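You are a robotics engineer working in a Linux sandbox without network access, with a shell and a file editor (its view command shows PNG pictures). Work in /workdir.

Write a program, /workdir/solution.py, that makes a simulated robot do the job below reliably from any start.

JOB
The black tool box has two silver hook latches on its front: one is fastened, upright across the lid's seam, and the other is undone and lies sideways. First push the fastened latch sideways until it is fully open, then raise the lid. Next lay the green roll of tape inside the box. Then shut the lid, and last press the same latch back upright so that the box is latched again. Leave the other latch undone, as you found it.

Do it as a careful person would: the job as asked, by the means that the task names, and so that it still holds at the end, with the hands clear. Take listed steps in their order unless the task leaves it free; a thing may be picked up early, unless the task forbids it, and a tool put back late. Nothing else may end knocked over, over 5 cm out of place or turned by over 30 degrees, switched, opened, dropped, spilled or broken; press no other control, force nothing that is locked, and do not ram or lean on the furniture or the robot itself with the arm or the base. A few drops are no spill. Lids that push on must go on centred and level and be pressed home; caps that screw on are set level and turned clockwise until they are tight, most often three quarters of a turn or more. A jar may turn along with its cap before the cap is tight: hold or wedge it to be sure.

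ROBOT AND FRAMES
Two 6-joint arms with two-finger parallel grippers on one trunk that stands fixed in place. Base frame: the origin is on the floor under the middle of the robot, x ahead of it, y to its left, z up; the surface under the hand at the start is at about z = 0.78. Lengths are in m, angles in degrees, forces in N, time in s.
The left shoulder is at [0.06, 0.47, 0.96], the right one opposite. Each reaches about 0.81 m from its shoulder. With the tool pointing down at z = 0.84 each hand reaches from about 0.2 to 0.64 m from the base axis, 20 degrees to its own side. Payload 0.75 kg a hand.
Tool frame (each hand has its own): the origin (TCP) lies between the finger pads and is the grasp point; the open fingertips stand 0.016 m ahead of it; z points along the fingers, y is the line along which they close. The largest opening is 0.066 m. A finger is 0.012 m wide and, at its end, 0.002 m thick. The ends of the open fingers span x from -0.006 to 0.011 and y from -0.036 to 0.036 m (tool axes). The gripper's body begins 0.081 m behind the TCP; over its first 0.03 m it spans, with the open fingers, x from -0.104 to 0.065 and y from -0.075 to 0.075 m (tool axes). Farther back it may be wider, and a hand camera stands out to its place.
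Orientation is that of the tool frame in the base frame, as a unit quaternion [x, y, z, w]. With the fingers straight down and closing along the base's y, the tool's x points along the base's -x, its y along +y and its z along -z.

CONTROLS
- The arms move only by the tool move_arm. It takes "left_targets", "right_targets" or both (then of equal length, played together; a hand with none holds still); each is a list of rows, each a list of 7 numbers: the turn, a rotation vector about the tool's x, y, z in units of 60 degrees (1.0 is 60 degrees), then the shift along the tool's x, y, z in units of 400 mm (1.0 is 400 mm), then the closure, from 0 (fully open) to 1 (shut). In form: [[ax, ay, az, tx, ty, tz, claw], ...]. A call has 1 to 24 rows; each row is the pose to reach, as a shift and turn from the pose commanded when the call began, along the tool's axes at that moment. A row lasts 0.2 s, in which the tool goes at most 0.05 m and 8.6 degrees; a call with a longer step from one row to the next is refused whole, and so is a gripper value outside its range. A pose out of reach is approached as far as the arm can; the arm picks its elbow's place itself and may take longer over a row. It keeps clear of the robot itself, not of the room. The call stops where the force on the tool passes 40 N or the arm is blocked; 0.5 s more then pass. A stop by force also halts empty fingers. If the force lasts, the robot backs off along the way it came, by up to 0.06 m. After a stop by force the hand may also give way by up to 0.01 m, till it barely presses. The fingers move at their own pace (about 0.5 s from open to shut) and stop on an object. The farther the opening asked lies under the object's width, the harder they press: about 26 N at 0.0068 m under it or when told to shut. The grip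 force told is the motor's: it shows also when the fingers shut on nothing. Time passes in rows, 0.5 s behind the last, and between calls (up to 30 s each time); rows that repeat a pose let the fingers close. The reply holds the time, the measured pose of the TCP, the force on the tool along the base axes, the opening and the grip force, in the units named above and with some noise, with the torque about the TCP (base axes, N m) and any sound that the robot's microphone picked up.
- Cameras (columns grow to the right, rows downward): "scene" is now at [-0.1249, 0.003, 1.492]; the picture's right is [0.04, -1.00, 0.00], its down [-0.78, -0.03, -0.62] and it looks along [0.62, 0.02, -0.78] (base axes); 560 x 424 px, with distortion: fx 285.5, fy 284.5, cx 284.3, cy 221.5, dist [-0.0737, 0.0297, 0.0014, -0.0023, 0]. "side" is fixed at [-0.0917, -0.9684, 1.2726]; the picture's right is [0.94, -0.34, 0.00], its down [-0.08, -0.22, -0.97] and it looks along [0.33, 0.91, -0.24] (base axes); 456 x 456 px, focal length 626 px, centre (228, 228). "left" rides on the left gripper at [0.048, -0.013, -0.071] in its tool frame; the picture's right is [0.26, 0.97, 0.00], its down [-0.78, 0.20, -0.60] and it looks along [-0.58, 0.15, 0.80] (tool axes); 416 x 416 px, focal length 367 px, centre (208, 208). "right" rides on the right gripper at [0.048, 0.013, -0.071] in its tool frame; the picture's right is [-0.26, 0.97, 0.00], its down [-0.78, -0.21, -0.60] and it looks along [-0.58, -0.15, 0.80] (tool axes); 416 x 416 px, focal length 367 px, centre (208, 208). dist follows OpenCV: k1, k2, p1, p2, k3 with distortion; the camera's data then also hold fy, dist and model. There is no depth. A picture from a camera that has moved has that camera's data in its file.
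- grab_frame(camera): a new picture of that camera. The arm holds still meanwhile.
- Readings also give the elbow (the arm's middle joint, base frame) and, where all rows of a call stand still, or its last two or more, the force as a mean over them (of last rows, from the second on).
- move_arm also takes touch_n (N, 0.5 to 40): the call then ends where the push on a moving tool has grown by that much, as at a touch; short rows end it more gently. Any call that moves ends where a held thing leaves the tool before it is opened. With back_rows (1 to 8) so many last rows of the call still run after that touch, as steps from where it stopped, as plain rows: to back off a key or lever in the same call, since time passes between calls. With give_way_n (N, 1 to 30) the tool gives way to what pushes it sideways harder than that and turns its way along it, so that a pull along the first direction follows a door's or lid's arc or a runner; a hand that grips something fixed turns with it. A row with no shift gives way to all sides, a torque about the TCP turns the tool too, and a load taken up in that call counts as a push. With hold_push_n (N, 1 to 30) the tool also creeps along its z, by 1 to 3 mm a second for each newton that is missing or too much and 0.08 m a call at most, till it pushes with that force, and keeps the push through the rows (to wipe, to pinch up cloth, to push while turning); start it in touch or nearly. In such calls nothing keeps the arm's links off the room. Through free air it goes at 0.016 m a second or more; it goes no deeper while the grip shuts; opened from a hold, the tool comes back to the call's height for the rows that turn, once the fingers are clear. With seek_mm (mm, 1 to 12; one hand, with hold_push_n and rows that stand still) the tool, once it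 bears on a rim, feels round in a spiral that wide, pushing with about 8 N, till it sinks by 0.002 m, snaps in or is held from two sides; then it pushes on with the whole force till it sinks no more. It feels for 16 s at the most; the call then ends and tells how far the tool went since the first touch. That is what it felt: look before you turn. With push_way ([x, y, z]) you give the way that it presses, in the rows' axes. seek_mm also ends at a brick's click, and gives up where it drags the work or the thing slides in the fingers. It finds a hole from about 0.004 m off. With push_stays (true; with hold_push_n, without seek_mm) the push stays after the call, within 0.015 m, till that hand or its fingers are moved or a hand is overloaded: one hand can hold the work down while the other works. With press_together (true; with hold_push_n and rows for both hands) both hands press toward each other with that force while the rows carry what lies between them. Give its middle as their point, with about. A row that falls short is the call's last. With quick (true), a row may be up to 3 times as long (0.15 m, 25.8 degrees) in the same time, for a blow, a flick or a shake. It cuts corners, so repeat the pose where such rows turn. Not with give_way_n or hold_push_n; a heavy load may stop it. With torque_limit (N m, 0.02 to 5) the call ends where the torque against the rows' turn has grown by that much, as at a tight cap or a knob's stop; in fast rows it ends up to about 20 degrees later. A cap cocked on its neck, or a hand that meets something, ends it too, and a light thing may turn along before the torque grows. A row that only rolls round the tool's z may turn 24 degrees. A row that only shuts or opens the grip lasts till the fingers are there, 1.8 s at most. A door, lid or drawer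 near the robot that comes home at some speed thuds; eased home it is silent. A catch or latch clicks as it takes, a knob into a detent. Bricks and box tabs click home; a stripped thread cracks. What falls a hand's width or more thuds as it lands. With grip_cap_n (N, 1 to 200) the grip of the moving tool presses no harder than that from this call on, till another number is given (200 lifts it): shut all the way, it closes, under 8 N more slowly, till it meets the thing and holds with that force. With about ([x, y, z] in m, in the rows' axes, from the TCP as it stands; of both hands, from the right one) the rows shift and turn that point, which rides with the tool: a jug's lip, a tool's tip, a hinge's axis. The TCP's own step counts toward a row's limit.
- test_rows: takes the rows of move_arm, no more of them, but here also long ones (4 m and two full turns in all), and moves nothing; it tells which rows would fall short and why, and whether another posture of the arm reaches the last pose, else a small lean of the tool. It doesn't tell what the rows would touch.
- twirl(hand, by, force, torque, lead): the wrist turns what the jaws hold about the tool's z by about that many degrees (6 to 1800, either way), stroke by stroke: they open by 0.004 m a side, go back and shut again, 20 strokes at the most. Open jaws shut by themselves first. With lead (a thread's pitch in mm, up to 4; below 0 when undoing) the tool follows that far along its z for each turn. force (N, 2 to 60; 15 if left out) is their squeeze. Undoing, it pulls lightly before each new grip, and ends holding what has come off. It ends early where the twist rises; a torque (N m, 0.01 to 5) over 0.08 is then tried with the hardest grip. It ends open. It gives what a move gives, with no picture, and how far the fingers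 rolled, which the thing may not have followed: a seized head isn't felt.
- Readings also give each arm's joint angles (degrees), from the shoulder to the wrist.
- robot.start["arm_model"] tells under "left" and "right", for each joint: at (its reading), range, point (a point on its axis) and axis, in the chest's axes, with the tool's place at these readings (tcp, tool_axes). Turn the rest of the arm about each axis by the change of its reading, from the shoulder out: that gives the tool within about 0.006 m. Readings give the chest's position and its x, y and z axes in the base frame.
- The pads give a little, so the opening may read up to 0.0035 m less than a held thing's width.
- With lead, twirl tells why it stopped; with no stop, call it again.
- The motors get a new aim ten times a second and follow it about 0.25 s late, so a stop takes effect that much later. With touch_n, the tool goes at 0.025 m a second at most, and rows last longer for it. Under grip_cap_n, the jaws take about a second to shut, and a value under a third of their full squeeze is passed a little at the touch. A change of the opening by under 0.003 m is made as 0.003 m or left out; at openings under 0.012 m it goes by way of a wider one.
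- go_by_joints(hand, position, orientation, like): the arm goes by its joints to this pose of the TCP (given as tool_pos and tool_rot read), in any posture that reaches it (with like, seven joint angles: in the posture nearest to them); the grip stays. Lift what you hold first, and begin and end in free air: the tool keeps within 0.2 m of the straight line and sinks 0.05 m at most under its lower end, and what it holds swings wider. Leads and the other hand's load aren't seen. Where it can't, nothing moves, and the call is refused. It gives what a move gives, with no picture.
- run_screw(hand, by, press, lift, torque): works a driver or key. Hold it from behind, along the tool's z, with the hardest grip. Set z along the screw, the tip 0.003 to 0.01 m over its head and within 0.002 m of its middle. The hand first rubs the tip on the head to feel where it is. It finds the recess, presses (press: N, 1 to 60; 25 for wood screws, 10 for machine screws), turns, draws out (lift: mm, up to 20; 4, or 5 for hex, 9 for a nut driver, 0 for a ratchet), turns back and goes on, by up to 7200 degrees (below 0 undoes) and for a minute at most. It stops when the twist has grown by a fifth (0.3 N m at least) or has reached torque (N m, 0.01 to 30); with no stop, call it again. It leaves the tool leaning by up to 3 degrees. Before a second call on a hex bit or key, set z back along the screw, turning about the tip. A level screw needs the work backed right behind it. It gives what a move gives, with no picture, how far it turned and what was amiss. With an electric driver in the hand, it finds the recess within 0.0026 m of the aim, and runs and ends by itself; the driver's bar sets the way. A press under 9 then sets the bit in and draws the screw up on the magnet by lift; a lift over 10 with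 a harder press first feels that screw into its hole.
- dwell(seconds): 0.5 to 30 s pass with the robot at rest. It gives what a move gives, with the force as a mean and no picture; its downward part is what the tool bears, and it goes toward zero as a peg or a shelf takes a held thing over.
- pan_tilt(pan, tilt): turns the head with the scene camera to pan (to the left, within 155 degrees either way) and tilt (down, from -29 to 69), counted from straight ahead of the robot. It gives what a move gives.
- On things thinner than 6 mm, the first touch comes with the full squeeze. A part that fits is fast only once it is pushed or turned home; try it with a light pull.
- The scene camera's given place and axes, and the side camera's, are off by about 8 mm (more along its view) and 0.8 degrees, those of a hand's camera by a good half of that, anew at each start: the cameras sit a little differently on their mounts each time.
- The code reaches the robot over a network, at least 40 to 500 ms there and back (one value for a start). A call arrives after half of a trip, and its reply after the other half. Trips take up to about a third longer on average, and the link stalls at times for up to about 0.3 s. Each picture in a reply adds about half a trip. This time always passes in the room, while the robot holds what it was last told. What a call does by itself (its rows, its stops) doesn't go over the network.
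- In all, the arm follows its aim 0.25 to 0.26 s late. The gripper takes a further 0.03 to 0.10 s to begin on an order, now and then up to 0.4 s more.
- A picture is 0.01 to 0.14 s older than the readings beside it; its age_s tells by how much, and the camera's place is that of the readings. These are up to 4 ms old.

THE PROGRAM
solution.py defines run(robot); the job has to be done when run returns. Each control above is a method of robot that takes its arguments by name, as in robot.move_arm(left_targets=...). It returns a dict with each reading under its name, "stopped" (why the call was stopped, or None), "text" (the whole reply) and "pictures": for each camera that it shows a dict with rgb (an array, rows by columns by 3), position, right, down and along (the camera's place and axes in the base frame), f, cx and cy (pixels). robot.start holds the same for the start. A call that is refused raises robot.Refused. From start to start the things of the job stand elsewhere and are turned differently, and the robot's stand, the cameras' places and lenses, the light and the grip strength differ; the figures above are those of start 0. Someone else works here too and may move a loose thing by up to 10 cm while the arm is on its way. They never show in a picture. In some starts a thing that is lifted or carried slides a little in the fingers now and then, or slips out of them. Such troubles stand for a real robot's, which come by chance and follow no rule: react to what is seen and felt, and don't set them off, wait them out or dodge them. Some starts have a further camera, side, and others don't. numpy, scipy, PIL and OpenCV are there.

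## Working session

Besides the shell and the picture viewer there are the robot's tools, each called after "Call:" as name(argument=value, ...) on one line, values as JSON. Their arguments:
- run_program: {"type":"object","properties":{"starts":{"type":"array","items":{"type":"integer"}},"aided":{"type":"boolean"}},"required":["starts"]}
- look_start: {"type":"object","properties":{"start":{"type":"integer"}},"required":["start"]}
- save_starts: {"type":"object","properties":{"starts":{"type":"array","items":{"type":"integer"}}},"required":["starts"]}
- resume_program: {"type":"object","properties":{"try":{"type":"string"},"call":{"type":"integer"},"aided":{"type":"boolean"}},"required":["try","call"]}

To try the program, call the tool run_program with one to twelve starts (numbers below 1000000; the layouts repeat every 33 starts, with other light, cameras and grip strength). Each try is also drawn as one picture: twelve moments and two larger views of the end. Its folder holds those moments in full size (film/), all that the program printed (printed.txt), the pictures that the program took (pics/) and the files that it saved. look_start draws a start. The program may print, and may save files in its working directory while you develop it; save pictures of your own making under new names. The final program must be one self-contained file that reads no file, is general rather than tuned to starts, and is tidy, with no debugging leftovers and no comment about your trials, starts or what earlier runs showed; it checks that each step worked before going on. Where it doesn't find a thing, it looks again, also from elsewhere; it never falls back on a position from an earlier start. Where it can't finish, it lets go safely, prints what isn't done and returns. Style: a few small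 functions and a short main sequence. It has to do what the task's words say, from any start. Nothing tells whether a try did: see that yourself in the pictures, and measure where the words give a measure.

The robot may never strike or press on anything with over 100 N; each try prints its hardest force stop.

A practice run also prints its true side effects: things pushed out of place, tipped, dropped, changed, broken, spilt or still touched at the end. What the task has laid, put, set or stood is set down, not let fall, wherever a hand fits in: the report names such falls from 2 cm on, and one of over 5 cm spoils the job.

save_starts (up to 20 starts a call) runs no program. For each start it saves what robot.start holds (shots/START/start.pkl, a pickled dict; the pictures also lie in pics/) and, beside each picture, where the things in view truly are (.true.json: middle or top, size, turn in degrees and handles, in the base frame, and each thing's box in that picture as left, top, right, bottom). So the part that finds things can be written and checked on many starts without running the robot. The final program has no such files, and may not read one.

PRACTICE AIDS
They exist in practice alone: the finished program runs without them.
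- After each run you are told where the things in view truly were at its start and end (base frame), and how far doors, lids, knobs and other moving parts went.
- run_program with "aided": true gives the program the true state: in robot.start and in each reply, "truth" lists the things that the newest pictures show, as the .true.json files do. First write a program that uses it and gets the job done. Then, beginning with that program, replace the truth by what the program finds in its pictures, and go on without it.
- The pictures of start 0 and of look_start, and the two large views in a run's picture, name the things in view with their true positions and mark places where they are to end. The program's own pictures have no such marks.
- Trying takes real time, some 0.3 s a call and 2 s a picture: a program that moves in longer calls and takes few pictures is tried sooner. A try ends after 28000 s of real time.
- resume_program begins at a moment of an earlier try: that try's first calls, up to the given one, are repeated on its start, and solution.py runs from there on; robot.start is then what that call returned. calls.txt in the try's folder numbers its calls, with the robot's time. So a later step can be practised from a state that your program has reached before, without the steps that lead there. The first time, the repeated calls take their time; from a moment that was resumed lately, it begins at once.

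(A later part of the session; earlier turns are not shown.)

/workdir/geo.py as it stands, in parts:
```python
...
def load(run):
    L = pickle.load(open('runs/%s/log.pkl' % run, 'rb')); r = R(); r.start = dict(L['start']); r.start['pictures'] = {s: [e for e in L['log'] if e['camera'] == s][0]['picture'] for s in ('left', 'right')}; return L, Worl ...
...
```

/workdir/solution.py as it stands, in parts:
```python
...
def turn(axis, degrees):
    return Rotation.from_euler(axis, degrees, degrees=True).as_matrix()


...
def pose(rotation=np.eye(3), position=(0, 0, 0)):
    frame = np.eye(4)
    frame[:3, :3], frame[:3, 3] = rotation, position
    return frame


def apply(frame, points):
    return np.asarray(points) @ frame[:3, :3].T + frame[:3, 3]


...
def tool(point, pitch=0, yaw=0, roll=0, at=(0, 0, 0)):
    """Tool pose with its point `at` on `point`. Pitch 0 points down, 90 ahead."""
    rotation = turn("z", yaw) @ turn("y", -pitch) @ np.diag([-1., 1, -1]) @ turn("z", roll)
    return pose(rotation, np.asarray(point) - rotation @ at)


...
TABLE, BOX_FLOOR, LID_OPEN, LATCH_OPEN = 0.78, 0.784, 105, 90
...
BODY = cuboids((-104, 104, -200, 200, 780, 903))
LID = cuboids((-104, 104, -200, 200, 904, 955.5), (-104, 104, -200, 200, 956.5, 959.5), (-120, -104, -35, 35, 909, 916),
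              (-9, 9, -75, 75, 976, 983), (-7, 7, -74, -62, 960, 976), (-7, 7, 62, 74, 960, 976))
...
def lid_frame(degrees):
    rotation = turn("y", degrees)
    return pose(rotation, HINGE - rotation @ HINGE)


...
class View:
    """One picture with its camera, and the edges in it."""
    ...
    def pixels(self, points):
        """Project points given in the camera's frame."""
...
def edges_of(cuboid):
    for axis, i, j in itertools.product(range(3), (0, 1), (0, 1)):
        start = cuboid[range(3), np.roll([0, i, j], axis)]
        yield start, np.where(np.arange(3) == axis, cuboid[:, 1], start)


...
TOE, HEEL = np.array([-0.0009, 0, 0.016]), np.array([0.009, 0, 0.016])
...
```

View /workdir/v/a.png

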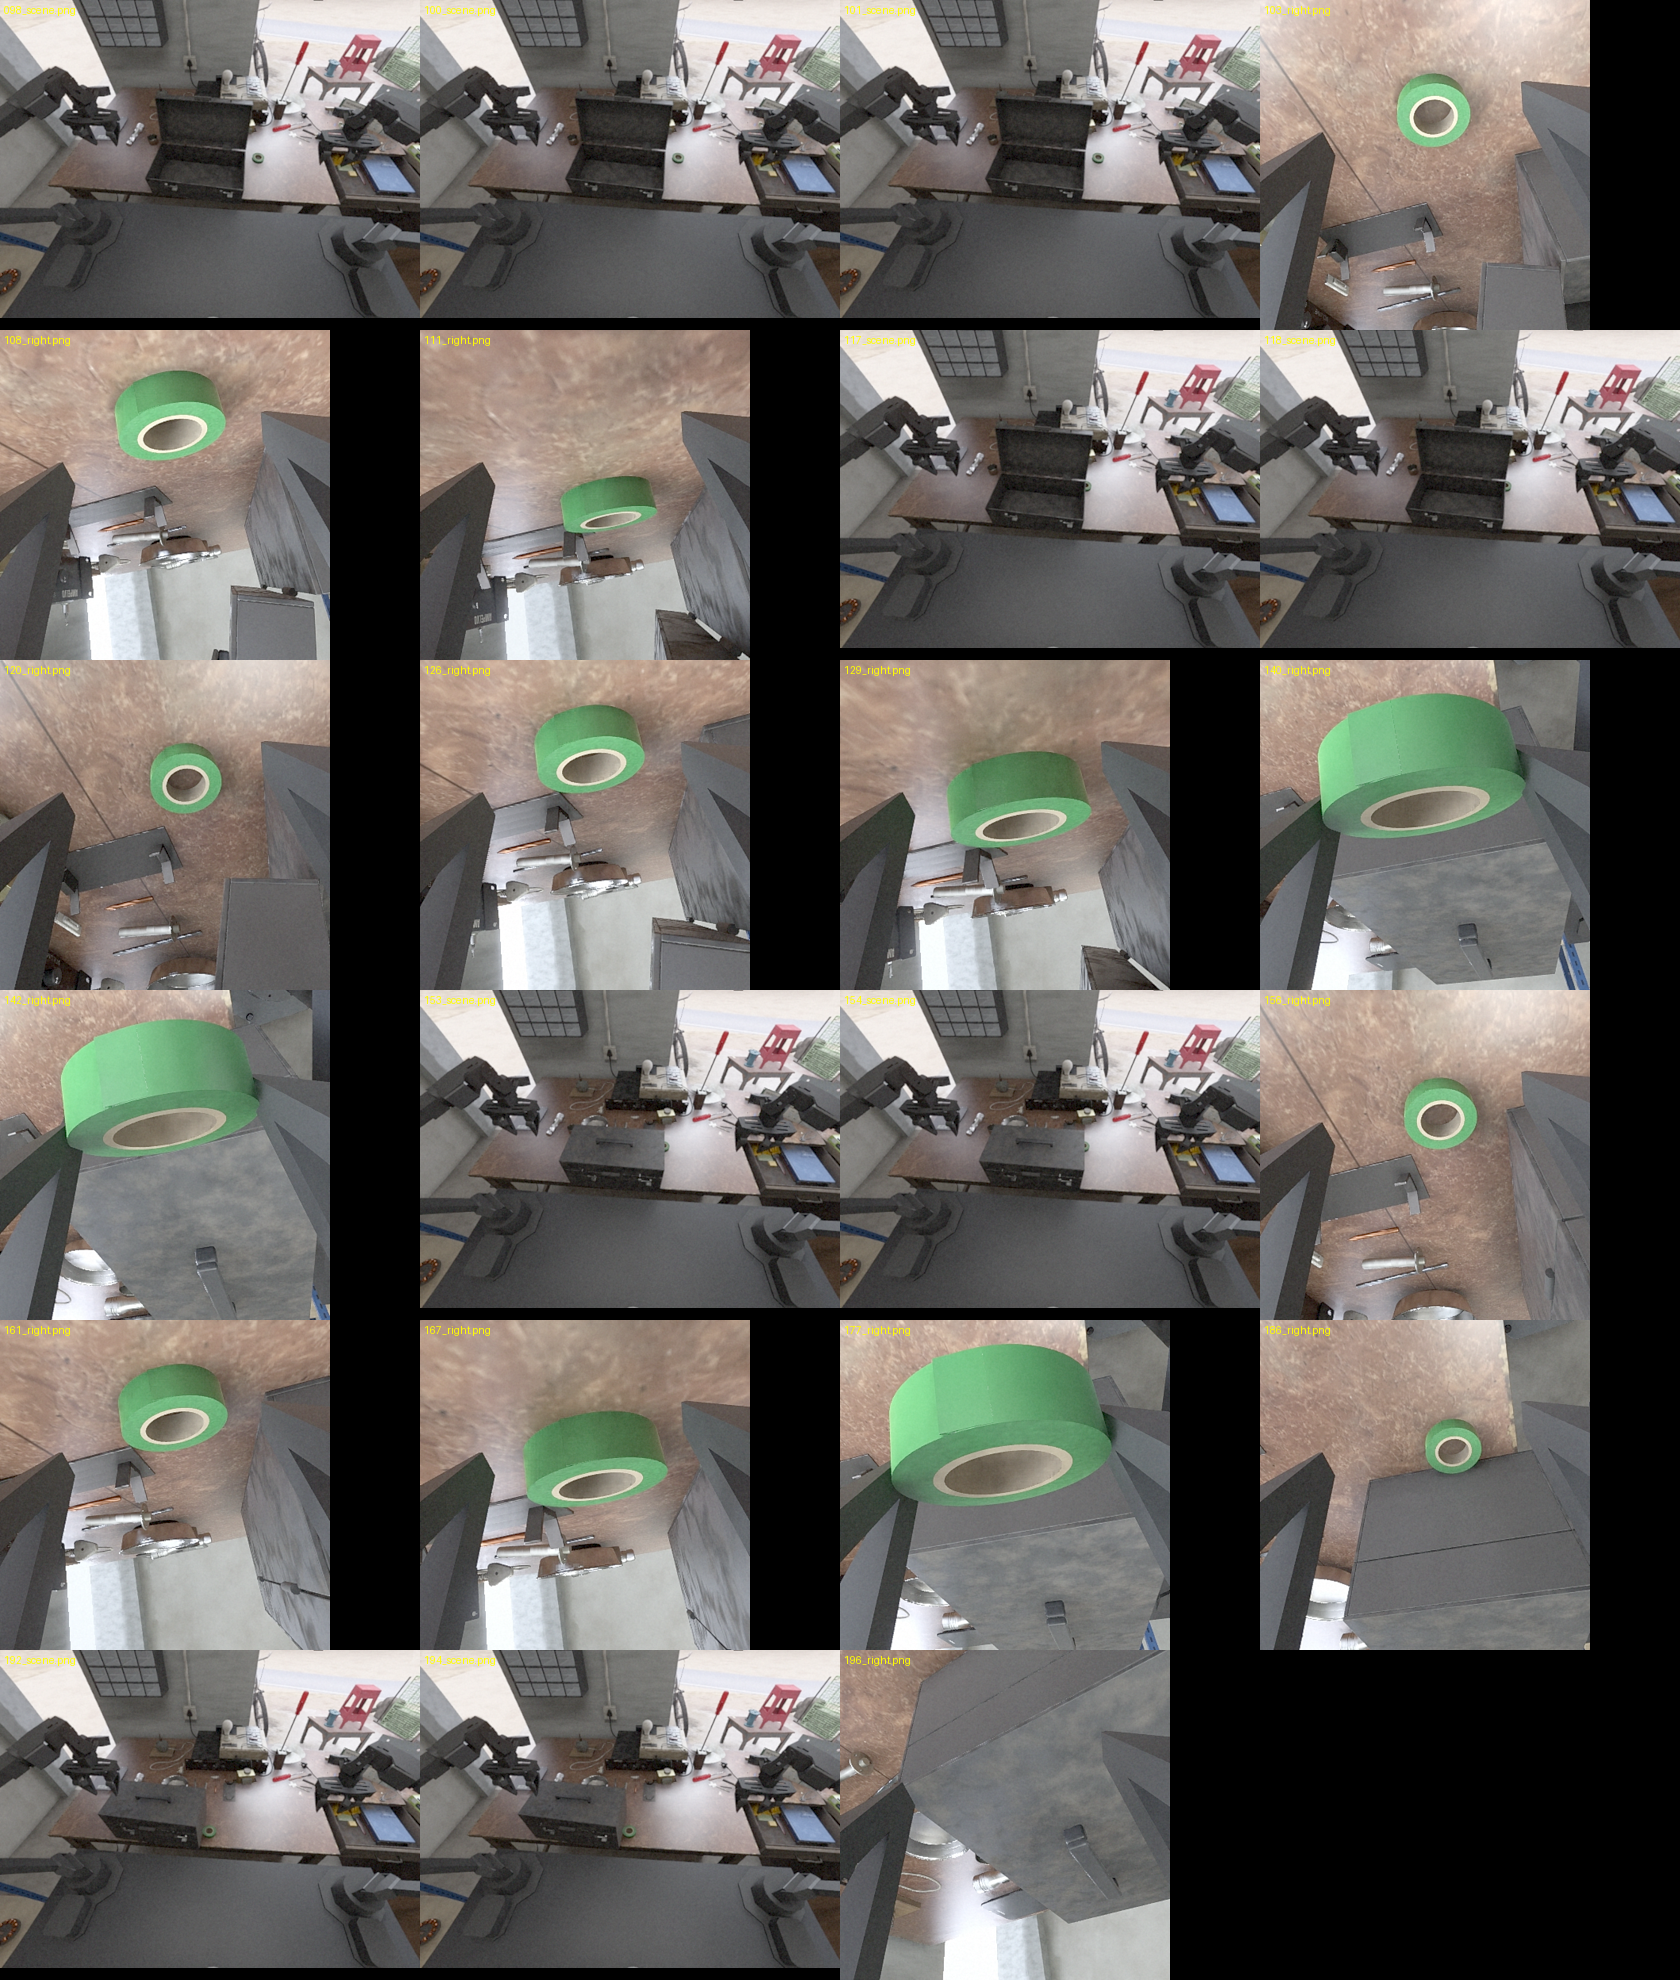

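```bash
cd /workdir && ls && ls shots | head -50 && cat src/z_dev.py && cat mk.sh
```

```text
b1.pkl
b1.py
b2.py
b3.py
ba.py
boxm.py
contact.py
data.py
deck.py
deck2.py
deck3.py
e1.py
e2.py
e3.py
embed.py
f1.py
f2.py
f3.py
free.py
free2.py
ftest.py
geo.py
kfit.py
kin.py
ksim.py
l1.py
latchstat.sh
lib0.py
lidnotes.sh
lidstat.py
lidtest.py
lidtest2.py
matches.py
mk.sh
mont.py
mounts.pkl
mounts.py
mt.py
notes.sh
off.py
pick.py
pics
proof.py
pv.py
replay.py
runs
sheet.py
shots
solution.py
src
src_old
start0
summ.py
t1.py
t2.py
t3.py
t_mask.py
t_scene.py
v
vis.py
x1.py
x2.py
x3.py
x4.py
zoom.py
0
1
10
11
12
13
14
15
16
17
18
19
2
20
21
22
23
24
25
26
27
28
29
3
30
31
32
33
34
35
36
37
38
39
4
5
6
7
8
9


# ---------------------------------------------------------------- dev harness
import pickle, time, base64, sys
np.set_printoptions(precision=1, suppress=True, linewidth=200)
TRUTH, LOG, MOVES, CHECK, NOTES = {}, [], [], {}, []
def say(*a):
    NOTES.append(' '.join(str(x) for x in a))
class Spy:
    def __init__(s, robot):
        s.r = robot; s.start = robot.start; s.Refused = robot.Refused; s.n = 0; s.note(robot.start); s.last=robot.start
    def note(s, r):
        for t in r.get('truth') or []: TRUTH[t['name']] = t
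    def __getattr__(s, name):
        def call(**kw):
            r = getattr(s.r, name)(**kw); s.note(r); s.n += 1
            if name != 'grab_frame' and 'time' in r: s.last = r
            odd = [l for l in r['text'].split('\n') if not l.startswith(('time', 'left_', 'right_', 'chest', 'head', 'left joints', 'right joints', 'stops so far'))]
            odd = [l for l in odd if name != 'grab_frame' or 'heard' in l]
            if odd: print('   !!', s.n, name, odd); say('   !!', s.n, name, odd)
            return r
        return call
def tru():
    g = lambda n: TRUTH.get(n, {})
    return 'T h %s l %s b %s %s t %s %s' % (g('right tool box hook').get('now'), g('tool box lid').get('now'), g('tool box').get('centre',[0,0])[:2], g('tool box').get('yaw'), g('insulating tape').get('centre'), g('insulating tape').get('tilt'))
def where():
    f = sys._getframe(2)
    while f and f.f_code.co_name in ('follow', 'settle', 'play', 'dfollow', 'dlearn', 'see_box', 'see_whole_box', 'see_tape', 'see_latch', 'dlatch', 'measure', 'dtape', '<lambda>', 'look_for'): f = f.f_back
    return f.f_code.co_name[:12] if f else ''
def draw(view, model, state, name, k=2):
    uv = model(state, 0)(state)[:, 0]
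    im = cv2.resize((255 * (view.rgb[..., ::-1] / 255.) ** .6).astype(np.uint8), None, fx=k, fy=k, interpolation=cv2.INTER_CUBIC)
    for (u, v), ok in zip(uv, view.shows(uv)):
        if ok: cv2.circle(im, (int((u + .5) * k), int((v + .5) * k)), 1, (0, 255, 0), -1)
    cv2.imwrite(name, im)
_snap, _learn, _fit, _latch, _tape = World.snap, World.learn, fit, World.see_latch, World.see_tape
LAST = []
def fit(*a, **k):
    LAST[:] = _fit(*a, **k); return tuple(LAST)
def snap(s, camera):
    cov = s.cov.copy(); v = _snap(s, camera); v.n = s.robot.n; v.name = camera; s_view[:] = [v]
    LOG.append(dict(n=v.n, camera=camera, state=s.state.copy(), cov=cov, truth=dict(TRUTH), picture=v.picture, where=where(),
                    hands={k: dict(joints=h.joints, mount=h.mount, width=h.width, closure=h.closure, load=h.load) for k, h in s.hands.items()}))
    return v
s_view = []
def dlearn(s, view, model, *a, **k):
    before = {k: h.frame for k, h in s.hands.items()}; b0 = s.box(); t = time.time()
    m = _learn(s, view, model, *a, **k)
    d = gap(inv(s.box()) @ s.hands[view.name].frame, inv(b0) @ before[view.name])[:3] * 1000 if view.name in before else ''
    say('  look', view.n, where(), view.name, 'match %.2f' % LAST[0], '' if m else 'REJECTED', 'shift', d, s.state[3:4], s.state[:3] * [1000, 1000, 1], s.state[6:8] * 1000, '%.1fs' % (time.time() - t), tru())
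    if where() == 'swing_lid' and view.name == 'left':
        f = inv(s.box() @ lid_frame(s.state[3])) @ s.left.frame
        say('     heels (off wall, y, t)', [(apply(f, HEEL + [0, k * s.left.width / 2, 0]) - [-0.104, 0, 0.904]) * [-1000, 1000, 1000] for k in (-1, 1)])
    draw(view, model, LAST[1], 'fit_%03d.jpg' % view.n); LOG[-1].update(after=LAST[1].copy(), match=LAST[0])
    return m
def dlatch(s, e):
    ok = _latch(s, e); a = s.latch_angle
    if ok: say('     latch %.1f' % a, TRUTH.get('right tool box hook', {}).get('now')); LOG[-1]['latch'] = a
    return ok
def dtape(s, camera):
    a = _tape(s, camera); say('     tape', s.robot.n, camera, a, s.state[6:8] * 1000, tru()); return a
World.snap, World.learn, World.see_latch, World.see_tape = snap, dlearn, dlatch, dtape
_follow = Hand.follow
def dfollow(s, *t, **k):
    q0 = s.joints.copy()
    try: _follow(s, *t, **k)
    finally:
        MOVES.append(dict(n=s.robot.n, side=s.side, q0=q0, q=s.joints.copy(), lead=s.lead(),  err=gap(s.frame, t[-1]), sag=s.sag.copy()))
        say('move', s.robot.n, where(), s.side, 'err', gap(s.frame, t[-1])[:3] * 1000, 'F', np.array(s.robot.last[s.side + '_wrist_force']), 'w %.1f' % (s.width * 1000), 'lead', np.degrees(s.lead()), tru())
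Hand.follow = dfollow
_vi = View.__init__
def vi(s, picture): _vi(s, picture); s.picture = picture
View.__init__ = vi
def checkpoint(world, name):
    d = {k: v for k, v in world.__dict__.items() if k not in ('robot', 'hands', 'left', 'right')}
    CHECK[name] = pickle.loads(pickle.dumps((world.robot.n, d, {s: {k: v for k, v in h.__dict__.items() if k != 'robot'} for s, h in world.hands.items()}, dict(TRUTH))))
    say('CHECKPOINT', name, world.robot.n)
def restored(robot):
    n, d, hands, t = pickle.loads(base64.b64decode(SAVED)); w = World.__new__(World); w.__dict__.update(d); w.robot = robot; robot.n = n; w.hands = {}; TRUTH.update(t)
    for s, hd in hands.items():
        h = w.hands[s] = Hand.__new__(Hand); h.__dict__.update(hd); h.robot = robot
    w.left, w.right = w.hands.values()
    return w
_attempt, COUNT = attempt, [0]
def attempt(world, *a, **k):
    COUNT[0] += 1
    if COUNT[0] < globals().get('FIRST', 0): return
    checkpoint(world, str(COUNT[0])); return _attempt(world, *a, **k)
_run = run
def run(robot):
    global World, prepare
    spy = Spy(robot); W = World
    if 'SAVED' in globals():
        w = restored(spy); World = type('W', (W,), {'__new__': lambda c, r: w}); prepare = lambda w: None
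    try: _run(spy)
    finally:
        pickle.dump(dict(start={k: v for k, v in robot.start.items() if k != 'pictures'}, log=LOG, moves=MOVES), open('log.pkl', 'wb'))
        pickle.dump(CHECK, open('check.pkl', 'wb')); open('notes.txt', 'w').write('\n'.join(NOTES) + '\n')
        print('calls', spy.n, 'time', spy.last['time'], 'low matches', [(e['n'], round(e['match'], 2)) for e in LOG if e.get('match', 1) < 0.72])
#!/bin/sh
cat src/a_base.py src/b_robot.py src/c_task.py "$@" src/z_dev.py > solution.py
```

```bash
cd /workdir && ls shots/0 shots/0/pics; cat shots/0/pics/000_scene.true.json | head -60; ls shots/*/pics/000_side.png | wc -l
```

```text
shots/0:
pics
start.pkl

shots/0/pics:
000_left.json
000_left.png
000_left.true.json
000_right.json
000_right.png
000_right.true.json
000_scene.json
000_scene.png
000_scene.true.json
000_side.json
000_side.png
000_side.true.json
{"time_s": 0.0, "things": [{"name": "right tool box hook", "centre": [0.279, 0.032, 0.905], "moves": "turns", "axis": [1.0, 0.0, 0.0], "pivot": [0.282, 0.038, 0.881], "now": 0.0, "shut_open": [0.0, 90.0], "box": [273, 238, 282, 252]}, {"name": "tool box lid", "centre": [0.388, 0.15, 0.947], "moves": "turns", "axis": [0.0, 1.0, 0.0], "pivot": [0.496, 0.15, 0.904], "now": -0.0, "shut_open": [0.0, 105.0], "box": [146, 170, 314, 247]}, {"name": "insulating tape", "centre": [0.409, -0.116, 0.789], "size": [0.062, 0.062, 0.019], "yaw": -10.0, "tilt": 0, "foot_top_z": [0.78, 0.799], "box": [320, 222, 341, 243]}, {"name": "left tool box hook", "centre": [0.279, 0.238, 0.875], "moves": "turns", "axis": [1.0, 0.0, 0.0], "pivot": [0.282, 0.262, 0.881], "now": 90.0, "shut_open": [0.0, 90.0], "box": [187, 246, 208, 256]}, {"name": "tool box", "centre": [0.39, 0.15, 0.841], "size": [0.4, 0.208, 0.123], "yaw": -90.0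, "tilt": 0, "foot_top_z": [0.78, 0.903], "box": [154, 241, 313, 268]}, {"name": "spare heating element", "centre": [0.578, 0.109, 0.793], "size": [0.036, 0.036, 0.093], "yaw": 60.0, "tilt": 97, "foot_top_z": [0.766, 0.82]}, {"name": "steel parts dish", "centre": [0.57, 0.28, 0.801], "size": [0.15, 0.146, 0.042], "yaw": -90.0, "tilt": 0, "foot_top_z": [0.78, 0.822]}, {"name": "stick of solder", "centre": [0.59, 0.17, 0.782], "size": [0.008, 0.16, 0.005], "yaw": -84.0, "tilt": 0, "foot_top_z": [0.78, 0.785]}, {"name": "soldering iron rest", "centre": [0.569, -0.03, 0.8], "size": [0.07, 0.15, 0.039], "yaw": -90.0, "tilt": 0, "foot_top_z": [0.78, 0.819]}]}40
```

```bash
cd /workdir && cat > hs.py <<'E'
import pickle, json, numpy as np, cv2, itertools
import solution as S
from scipy.spatial.transform import Rotation
ims=[]
for s in (0,3,7,12,20,25):
    st=pickle.load(open(f'shots/{s}/start.pkl','rb'))
    v=S.View(st['pictures']['side'])
    f=S.pose(Rotation.from_quat(st['right_tool_rot']).as_matrix(), st['right_tool_pos'])
    k=4
    im=cv2.resize((255*(v.rgb[...,::-1]/255.)**.55).astype(np.uint8),None,fx=k,fy=k,interpolation=cv2.INTER_CUBIC)
    for a,b in S.edges_of(np.array([[-.104,.065],[-.075,.075],[-.111,-.081]])):
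        p=(v.pixels(S.apply(np.linalg.inv(v.frame)@f,[a,b]))+.5)*k
        cv2.line(im,tuple(p[0].astype(int).tolist()),tuple(p[1].astype(int).tolist()),(0,255,0),1)
    c=((v.pixels(S.apply(np.linalg.inv(v.frame)@f,[0,0,-.08]))+.5)*k).astype(int)
    im=cv2.copyMakeBorder(im,400,400,400,400,0)
    ims.append(im[c[1]+400-300:c[1]+400+300,c[0]+400-300:c[0]+400+300])
cv2.imwrite('v/a.png',np.vstack([np.hstack(ims[:3]),np.hstack(ims[3:])]))
print('layouts')
for s in range(33):
    T={}
    for c in ('scene','left','right','side'):
        try:
            for t in json.load(open(f'shots/{s}/pics/000_{c}.true.json'))['things']: T[t['name']]=t
        except FileNotFoundError: pass
    b=T['tool box'];t=T['insulating tape']
    B=S.pose(S.turn('z',b['yaw']+90),[*b['centre'][:2],0])
    print(s,b['centre'][:2],b['yaw']+90,t['centre'][:2],np.round(S.apply(np.linalg.inv(B),t['centre'])[:2],3), T.get('soldering iron rest',{}).get('centre'))
E
python3 hs.py
```

```text
layouts
0 [0.39, 0.15] 0.0 [0.409, -0.116] [ 0.019 -0.266] [0.569, -0.03, 0.8]
1 [0.39, 0.1] 0.0 [0.293, -0.311] [-0.097 -0.411] [0.569, -0.08, 0.8]
2 [0.39, 0.15] 0.0 [0.331, -0.115] [-0.059 -0.265] [0.569, -0.03, 0.8]
3 [0.334, 0.165] -9.0 [0.283, -0.157] [-0.    -0.326] [0.569, -0.08, 0.8]
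4 [0.39, 0.15] 0.0 [0.263, -0.229] [-0.127 -0.379] [0.569, -0.03, 0.8]
5 [0.314, 0.116] 4.0 [0.363, -0.242] [ 0.024 -0.361] [0.569, -0.03, 0.8]
6 [0.39, 0.1] 0.0 [0.306, -0.148] [-0.084 -0.248] None
7 [0.39, 0.15] 0.0 [0.364, -0.265] [-0.026 -0.415] [0.569, -0.03, 0.8]
8 [0.342, 0.208] 5.0 [0.279, -0.27] [-0.104 -0.471] None
9 [0.39, 0.15] 0.0 [0.388, -0.162] [-0.002 -0.312] None
10 [0.44, 0.15] 0.0 [0.469, -0.216] [ 0.029 -0.366] None
11 [0.39, 0.15] 0.0 [0.302, -0.137] [-0.088 -0.287] [0.569, -0.03, 0.8]
12 [0.348, 0.137] -1.0 [0.265, -0.307] [-0.075 -0.445] [0.569, -0.08, 0.8]
13 [0.387, 0.221] -7.0 [0.459, -0.141] [ 0.116 -0.351] None
14 [0.39, 0.15] 0.0 [0.306, -0.137] [-0.084 -0.287] None
15 [0.353, 0.13] 2.0 [0.474, -0.167] [ 0.111 -0.301] [0.569, -0.03, 0.8]
16 [0.39, 0.15] 0.0 [0.4, -0.124] [ 0.01  -0.274] [0.569, -0.03, 0.8]
17 [0.335, 0.138] 7.0 [0.282, -0.212] [-0.095 -0.341] [0.569, -0.03, 0.8]
18 [0.375, 0.063] 0.0 [0.41, -0.29] [ 0.035 -0.353] None
19 [0.345, 0.06] -8.0 [0.377, -0.223] [ 0.071 -0.276] None
20 [0.39, 0.1] 0.0 [0.284, -0.278] [-0.106 -0.378] None
21 [0.327, 0.156] -2.0 [0.455, -0.256] [ 0.142 -0.407] None
22 [0.339, 0.224] 5.0 [0.255, -0.066] [-0.109 -0.282] None
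23 [0.39, 0.1] 0.0 [0.363, -0.25] [-0.027 -0.35 ] None
24 [0.39, 0.15] 0.0 [0.351, -0.177] [-0.039 -0.327] [0.569, -0.03, 0.8]
25 [0.37, 0.143] 15.0 [0.413, -0.298] [-0.073 -0.437] None
26 [0.44, 0.15] 0.0 [0.423, -0.126] [-0.017 -0.276] None
27 [0.36, 0.129] -2.0 [0.254, -0.239] [-0.093 -0.371] None
28 [0.375, 0.141] 10.0 [0.468, -0.243] [ 0.025 -0.394] None
29 [0.346, 0.106] -4.0 [0.499, -0.183] [ 0.173 -0.278] None
30 [0.39, 0.15] 0.0 [0.265, -0.217] [-0.125 -0.367] [0.569, -0.03, 0.8]
31 [0.39, 0.15] 0.0 [0.299, -0.203] [-0.091 -0.353] [0.569, -0.03, 0.8]
32 [0.32, 0.186] 7.0 [0.343, -0.085] [-0.01  -0.272] None
```

View /workdir/v/a.png

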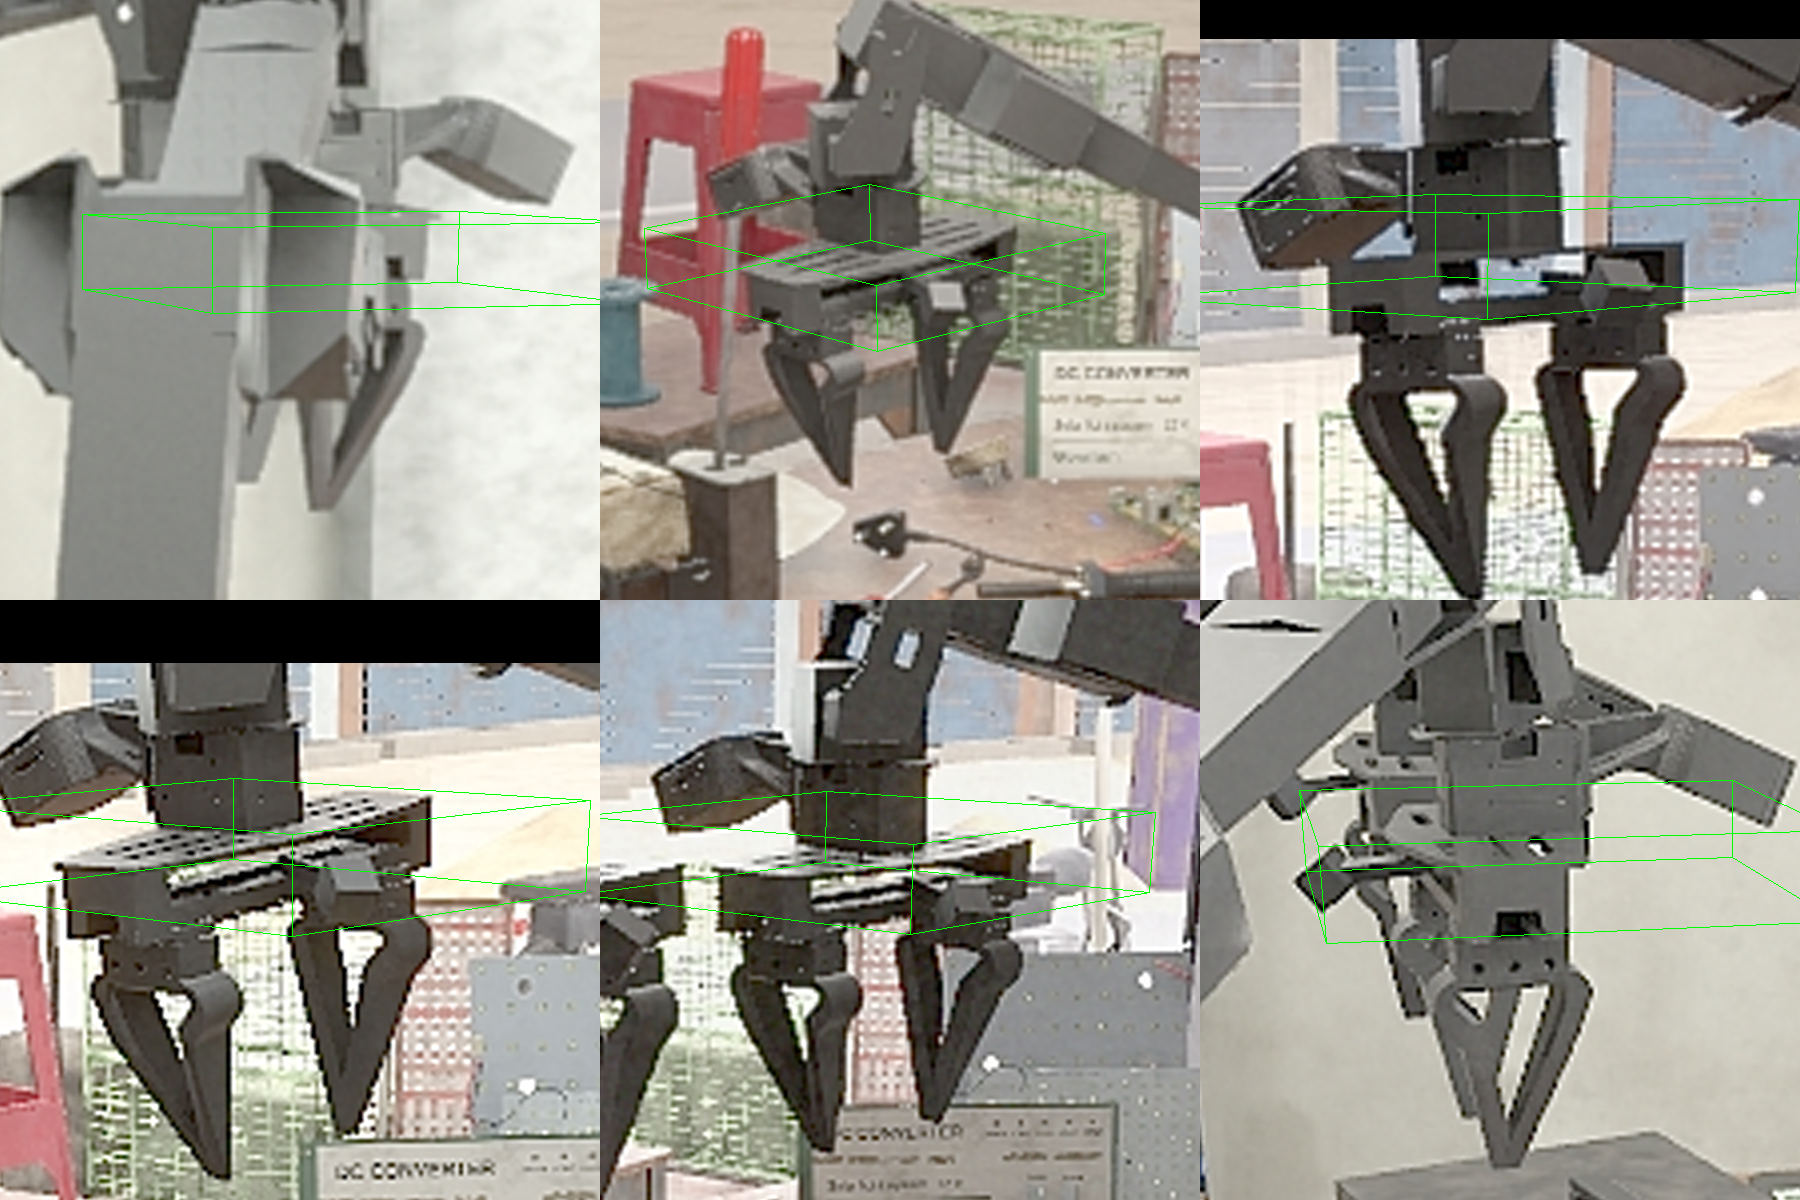

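```bash
cd /workdir && cat > clear.py <<'E'
import numpy as np, pickle
import solution as S
from solution import *
def prism(poly, y0, y1):
    pts=[]
    poly=np.array(poly,float)
    for a,b in zip(poly,np.roll(poly,1,0)):
        for t in np.linspace(0,1,12):
            p=a+t*(b-a)
            pts+=[[p[0],y,p[1]] for y in np.linspace(y0,y1,max(2,int((y1-y0)/6)))]
    return np.array(pts)/1000
rail=prism([(-26,-63),(16,-63),(16,-95),(-26,-95)],-78,78)
body=prism([(-28,-95),(28,-95),(28,-200),(-28,-200)],-30,30)
block=prism([(-60,-140),(-104,-120),(-95,-98),(-55,-115)],-23,23)
cam=prism([(20,-90),(55,-92),(65,-75),(48,-62),(20,-70)],-3,28)
fing=[]
for t in np.linspace(0,1,14):
    for tip,root in (([-1,33,16],[-26,33,-55]),([9,33,16],[18,33,-55]),([-1,36,16],[-26,72,-55]),([9,36,16],[18,72,-55])):
        p=(np.array(tip)*(1-t)+np.array(root)*t)/1000; fing+=[p,p*[1,-1,1]]
HAND=np.concatenate([rail,body,block,cam,fing])
def dist(p,c): return norm(p[:,None]-p[:,None].clip(c[...,0],c[...,1]),axis=2).min()
def clear(frame,lid=105,pts=HAND):
    p=apply(frame,pts)
    return min(dist(p,BODY),dist(apply(inv(lid_frame(lid)),p),LID))
def grip(x,y,lean,yaw,h=0,behind=0):
    return tool(np.r_[x,y,TABLE+0.004+h]+turn('z',yaw)@[0.003-behind,0,0],lean,yaw,at=HEEL)
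if __name__=='__main__':
    xs=np.arange(-0.2,0.29,0.02)
    for lean,sw in ((36,0),(50,0),(55,0),(50,20),(50,-20),(50,35)):
        print('lean',lean,'swerve',sw,'lowest body point mm',round((apply(grip(0,0,lean,90),HAND[:-len(fing)])[:,2].min()-TABLE)*1000))
        print('      ',' '.join('%4d'%round(x*1000) for x in xs))
        for y in np.arange(-0.25,-0.145,0.015):
            print('%6d'%round(y*1000),' '.join('   .' if dist(np.array([[x,y,.8]]),BODY)<0.031 else '%4d'%(1000*clear(grip(x,y,lean,90+sw))) for x in xs))
E
python3 clear.py; grep -h -B6 -A8 "been moved\|not where it was" runs/0[12]*/printed.txt | head -30; grep -l "been moved\|not where it was\|missed" runs/*/printed.txt
```

```text
lean 36 swerve 0 lowest body point mm 44
       -200 -180 -160 -140 -120 -100  -80  -60  -40  -20    0   20   40   60   80  100  120  140  160  180  200  220  240  260  280
  -250   64   53   43   38   38   38   38   38   38   38   38   38   38   38   32   29   29   29   29   29   30   38   51   66   80
  -235   51   41   30   23   23   23   23   23   23   23   23   23   23   23   18   14   14   14   14   14   15   27   42   59   69
  -220   38   28   17    8    .    .    .    .    .    .    .    .    .    .    .    .    .    0    0    0    2   18   37   47   59
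  -205   26   15    5    0    .    .    .    .    .    .    .    .    .    .    .    .    .    0    0    0    0   17   29   37   51
  -190   18    4    0    0    .    .    .    .    .    .    .    .    .    .    .    .    .    0    0    0    0   17   17   28   45
  -175   18    0    0    0    .    .    .    .    .    .    .    .    .    .    .    .    .    0    0    0    0    5    6   22   40
  -160   18    0    0    0    .    .    .    .    .    .    .    .    .    .    .    .    .    0    0    0    0    0    1   20   39
  -145   18    0    0    0    .    .    .    .    .    .    .    .    .    .    .    .    .    0    0    0    0    0    1   20   39
lean 50 swerve 0 lowest body point mm 20
       -200 -180 -160 -140 -120 -100  -80  -60  -40  -20    0   20   40   60   80  100  120  140  160  180  200  220  240  260  280
  -250   71   56   45   40   40   40   40   40   40   40   40   40   40   40   40   40   40   40   45   56   67   71   80   90   98
  -235   61   46   32   25   25   25   25   25   25   25   25   25   25   25   25   25   25   25   32   46   52   57   67   78   86
  -220   50   36   21   10    .    .    .    .    .    .    .    .    .    .    .    .    .   10   21   36   37   44   57   66   75
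  -205   40   26   11    0    .    .    .    .    .    .    .    .    .    .    .    .    .    0   11   22   22   32   48   54   65
  -190   30   15    1    0    .    .    .    .    .    .    .    .    .    .    .    .    .    0    1    7    8   24   39   44   57
  -175   20    5    0    0    .    .    .    .    .    .    .    .    .    .    .    .    .    0    0    0    0   18   29   36   51
  -160   18    0    0    0    .    .    .    .    .    .    .    .    .    .    .    .    .    0    0    0    0   18   19   29   46
  -145   18    0    0    0    .    .    .    .    .    .    .    .    .    .    .    .    .    0    0    0    0   10   10   24   43
lean 55 swerve 0 lowest body point mm 10
       -200 -180 -160 -140 -120 -100  -80  -60  -40  -20    0   20   40   60   80  100  120  140  160  180  200  220  240  260  280
  -250   72   57   45   41   41   41   41   41   41   41   41   41   41   41   41   41   41   41   45   57   72   84   91   97  104
  -235   63   47   33   26   26   26   26   26   26   26   26   26   26   26   26   26   26   26   33   47   63   70   78   84   93
  -220   53   38   22   11    .    .    .    .    .    .    .    .    .    .    .    .    .   11   22   38   50   56   67   72   81
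  -205   44   28   13    0    .    .    .    .    .    .    .    .    .    .    .    .    .    0   13   28   36   43   55   61   71
  -190   34   19    3    0    .    .    .    .    .    .    .    .    .    .    .    .    .    0    3   19   21   32   46   51   62
  -175   24    9    0    0    .    .    .    .    .    .    .    .    .    .    .    .    .    0    0    5    7   24   37   43   55
  -160   18    1    0    0    .    .    .    .    .    .    .    .    .    .    .    .    .    0    0    0    1   19   28   35   50
  -145   18    0    0    0    .    .    .    .    .    .    .    .    .    .    .    .    .    0    0    0    0   19   19   29   46
lean 50 swerve 20 lowest body point mm 20
       -200 -180 -160 -140 -120 -100  -80  -60  -40  -20    0   20   40   60   80  100  120  140  160  180  200  220  240  260  280
  -250   55   46   37   29   28   28   28   28   28   28   28   28   28   28   29   38   52   52   56   66   73   80   89  101  115
  -235   41   32   23   14   13   13   13   13   13   13   13   13   13   13   15   28   37   37   42   52   59   66   77   91  106
  -220   28   19   10    1    .    .    .    .    .    .    .    .    .    .    .    .    .   22   30   38   45   54   67   82   99
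  -205   15    6    0    0    .    .    .    .    .    .    .    .    .    .    .    .    .    7   17   24   31   42   58   75   91
  -190    8    0    0    0    .    .    .    .    .    .    .    .    .    .    .    .    .    0    3   11   18   34   52   68   82
  -175    3    0    0    0    .    .    .    .    .    .    .    .    .    .    .    .    .    0    0    0   11   30   49   59   74
  -160    0    0    0    0    .    .    .    .    .    .    .    .    .    .    .    .    .    0    0    0    9   29   40   52   68
  -145    0    0    0    0    .    .    .    .    .    .    .    .    .    .    .    .    .    0    0    0    9   25   33   48   65
lean 50 swerve -20 lowest body point mm 20
       -200 -180 -160 -140 -120 -100  -80  -60  -40  -20    0   20   40   60   80  100  120  140  160  180  200  220  240  260  280
  -250   79   66   56   52   52   38   29   28   28   28   28   28   28   28   28   28   28   29   37   46   55   61   63   65   72
  -235   70   54   42   37   37   28   15   13   13   13   13   13   13   13   13   13   13   14   23   32   41   47   51   53   61
  -220   63   45   30   22    .    .    .    .    .    .    .    .    .    .    .    .    .    1   10   19   28   34   40   42   51
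  -205   57   39   20    7    .    .    .    .    .    .    .    .    .    .    .    .    .    0    0    6   13   23   30   31   42
  -190   51   33   14    0    .    .    .    .    .    .    .    .    .    .    .    .    .    0    0    0    0   13   21   21   33
  -175   45   27    8    0    .    .    .    .    .    .    .    .    .    .    .    .    .    0    0    0    0    8   12   12   28
  -160   39   21    3    0    .    .    .    .    .    .    .    .    .    .    .    .    .    0    0    0    0    5    9   11   27
  -145   34   15    0    0    .    .    .    .    .    .    .    .    .    .    .    .    .    0    0    0    0    2    9   11   27
lean 50 swerve 35 lowest body point mm 20
       -200 -180 -160 -140 -120 -100  -80  -60  -40  -20    0   20   40   60   80  100  120  140  160  180  200  220  240  260  280
  -250   36   31   27   23   21   21   21   21   21   21   21   21   21   21   21   29   44   51   53   62   73   84   96  108  123
  -235   22   17   13    9    6    6    6    6    6    6    6    6    6    6    6   19   36   36   39   49   61   72   84   98  114
  -220   12    2    0    0    .    .    .    .    .    .    .    .    .    .    .    .    .   21   26   37   49   60   74   89  106
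  -205    3    0    0    0    .    .    .    .    .    .    .    .    .    .    .    .    .    6   14   25   37   49   65   82  100
  -190    0    0    0    0    .    .    .    .    .    .    .    .    .    .    .    .    .    0    3   14   25   41   59   78   97
  -175    0    0    0    0    .    .    .    .    .    .    .    .    .    .    .    .    .    0    0    2   18   37   56   76   93
  -160    0    0    0    0    .    .    .    .    .    .    .    .    .    .    .    .    .    0    0    0   18   37   56   71   88
  -145    0    0    0    0    .    .    .    .    .    .    .    .    .    .    .    .    .    0    0    0   18   37   50   66   83
swing_latch, try 1: the latch is not to be seen
stow_tape, try 1: the tape is not where it was
stow_tape, try 2: the tape is not where it was
stow_tape, try 3: the tape is not where it was
stow_tape, try 4: the tape is not where it was
Stopped (giving up). Not done: lay the tape in the box, shut the lid, fasten the latch
calls 128 time 220.4 low matches [(85, 0.71), (89, 0.55)]
--
   !! 84 move_arm ['heard: thud']
stow_tape, try 1: the box is not where it was
stow_tape, try 2: the tape is not where it was
stow_tape, try 3: the tape is not where it was
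stow_tape, try 4: the tape is not where it was
Stopped (giving up). Not done: lay the tape in the box, shut the lid, fasten the latch
calls 105 time 173.2 low matches [(32, 0.72), (67, 0.71), (81, 0.0), (89, 0.57), (96, 0.54), (103, 0.55)]
--
   !! 59 move_arm ['heard: thud']
swing_lid, try 1: the lid has not followed
   !! 81 move_arm ['heard: thud']
swing_lid, try 2: the lid has not followed
stow_tape, try 1: the tape has been moved
   !! 145 move_arm ['stopped in row 5 (right hand): the held thing left the tool; the commanded pose is now the measured one']
stow_tape, try 2: the right arm was stopped (stopped in row 5 (right hand): the held thing left the tool; the commanded pose is now the measured one)
swing_lid, try 1: the lid has not followed
swing_lid, try 2: the lid has not followed
swing_lid, try 3: the lid is not where it was
swing_lid, try 4: the lid has not followed
Stopped (giving up). Not done: shut the lid, fasten the latch
calls 246 time 461.2 low matches [(109, 0.66), (224, 0.6), (241, 0.67)]
--
runs/011_start0/printed.txt
runs/012_start0/printed.txt
runs/015_start13/printed.txt
runs/015_start18/printed.txt
runs/016_start13/printed.txt
runs/016_start19/printed.txt
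runs/017_start10/printed.txt
runs/020_start0/printed.txt
runs/020_start31/printed.txt
runs/023_start106/printed.txt
runs/023_start112/printed.txt
runs/023_start114/printed.txt
runs/023_start2/printed.txt
runs/026_start1010/printed.txt
runs/028_start1016/printed.txt
runs/028_start1019/printed.txt
```

```bash
cd /workdir && cat > moved.py <<'E'
import glob,pickle,numpy as np
from solution import *
for f in sorted(glob.glob('runs/0[12]*/log.pkl')):
    try: L=pickle.load(open(f,'rb'))['log']
    except Exception as e: continue
    P=[]
    for e in L:
        t=e.get('truth',{})
        if 'insulating tape' in t and 'tool box' in t and t['insulating tape']['centre'][2]<0.7905:
            b=t['tool box'];B=pose(turn('z',b['yaw']+90),[*b['centre'][:2],0]); c=np.array(t['insulating tape']['centre'])
            if not P or norm(c-P[-1][1])>0.015: P.append((e['n'],c,apply(inv(B),c)[:2],e.get('where')))
    if len(P)>1: print(f[5:-8],' -> '.join('%d %s %s'%(n,w,np.round(q*1000)) for n,c,q,w in P), [round(norm(a[1]-b[1])*1000) for a,b in zip(P,P[1:])])
E
python3 moved.py
```

```text
012_start0 4 survey [  19. -266.] -> 86 survey [-184. -487.] [300]
015_start13 5 survey [ 116. -351.] -> 128 pick_tape [  91. -402.] [57]Traceback (most recent call last):
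  File "/workdir/moved.py", line 10, in <module>
    b=t['tool box'];B=pose(turn('z',b['yaw']+90),[*b['centre'][:2],0]); c=np.array(t['insulating tape']['centre'])
                                                   ~^^^^^^^^^^
KeyError: 'centre'
```

```bash
cd /workdir && sed -i "s/and 'tool box' in t and/and 'centre' in t.get('tool box',{}) and 'centre' in t['insulating tape'] and/" moved.py && python3 moved.py
```

```text
012_start0 4 survey [  19. -266.] -> 86 survey [-184. -487.] [300]
015_start13 5 survey [ 116. -351.] -> 128 pick_tape [  91. -402.] [57]
015_start18 4 survey [  35. -353.] -> 97 pick_tape [  20. -349.] -> 99 pick_tape [ -43. -316.] [17, 71]
016_start13 5 survey [ 116. -351.] -> 76 pick_tape [ 195. -339.] [79]
016_start19 4 survey [  71. -276.] -> 79 pick_tape [   8. -263.] [65]
017_start10 4 survey [  29. -366.] -> 84 survey [  74. -393.] [53]
020_start0 4 survey [  19. -266.] -> 84 pick_tape [  -5. -340.] [78]
023_start106 4 survey [ -26. -415.] -> 104 pick_tape [-114. -421.] [88]
023_start112 4 survey [ 116. -351.] -> 86 pick_tape [ 196. -372.] -> 109 survey [ 177. -371.] [82, 19]
023_start114 4 survey [ 111. -301.] -> 92 survey [ 102. -396.] [95]
023_start2 4 survey [ -59. -265.] -> 90 pick_tape [-137. -240.] [83]
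```

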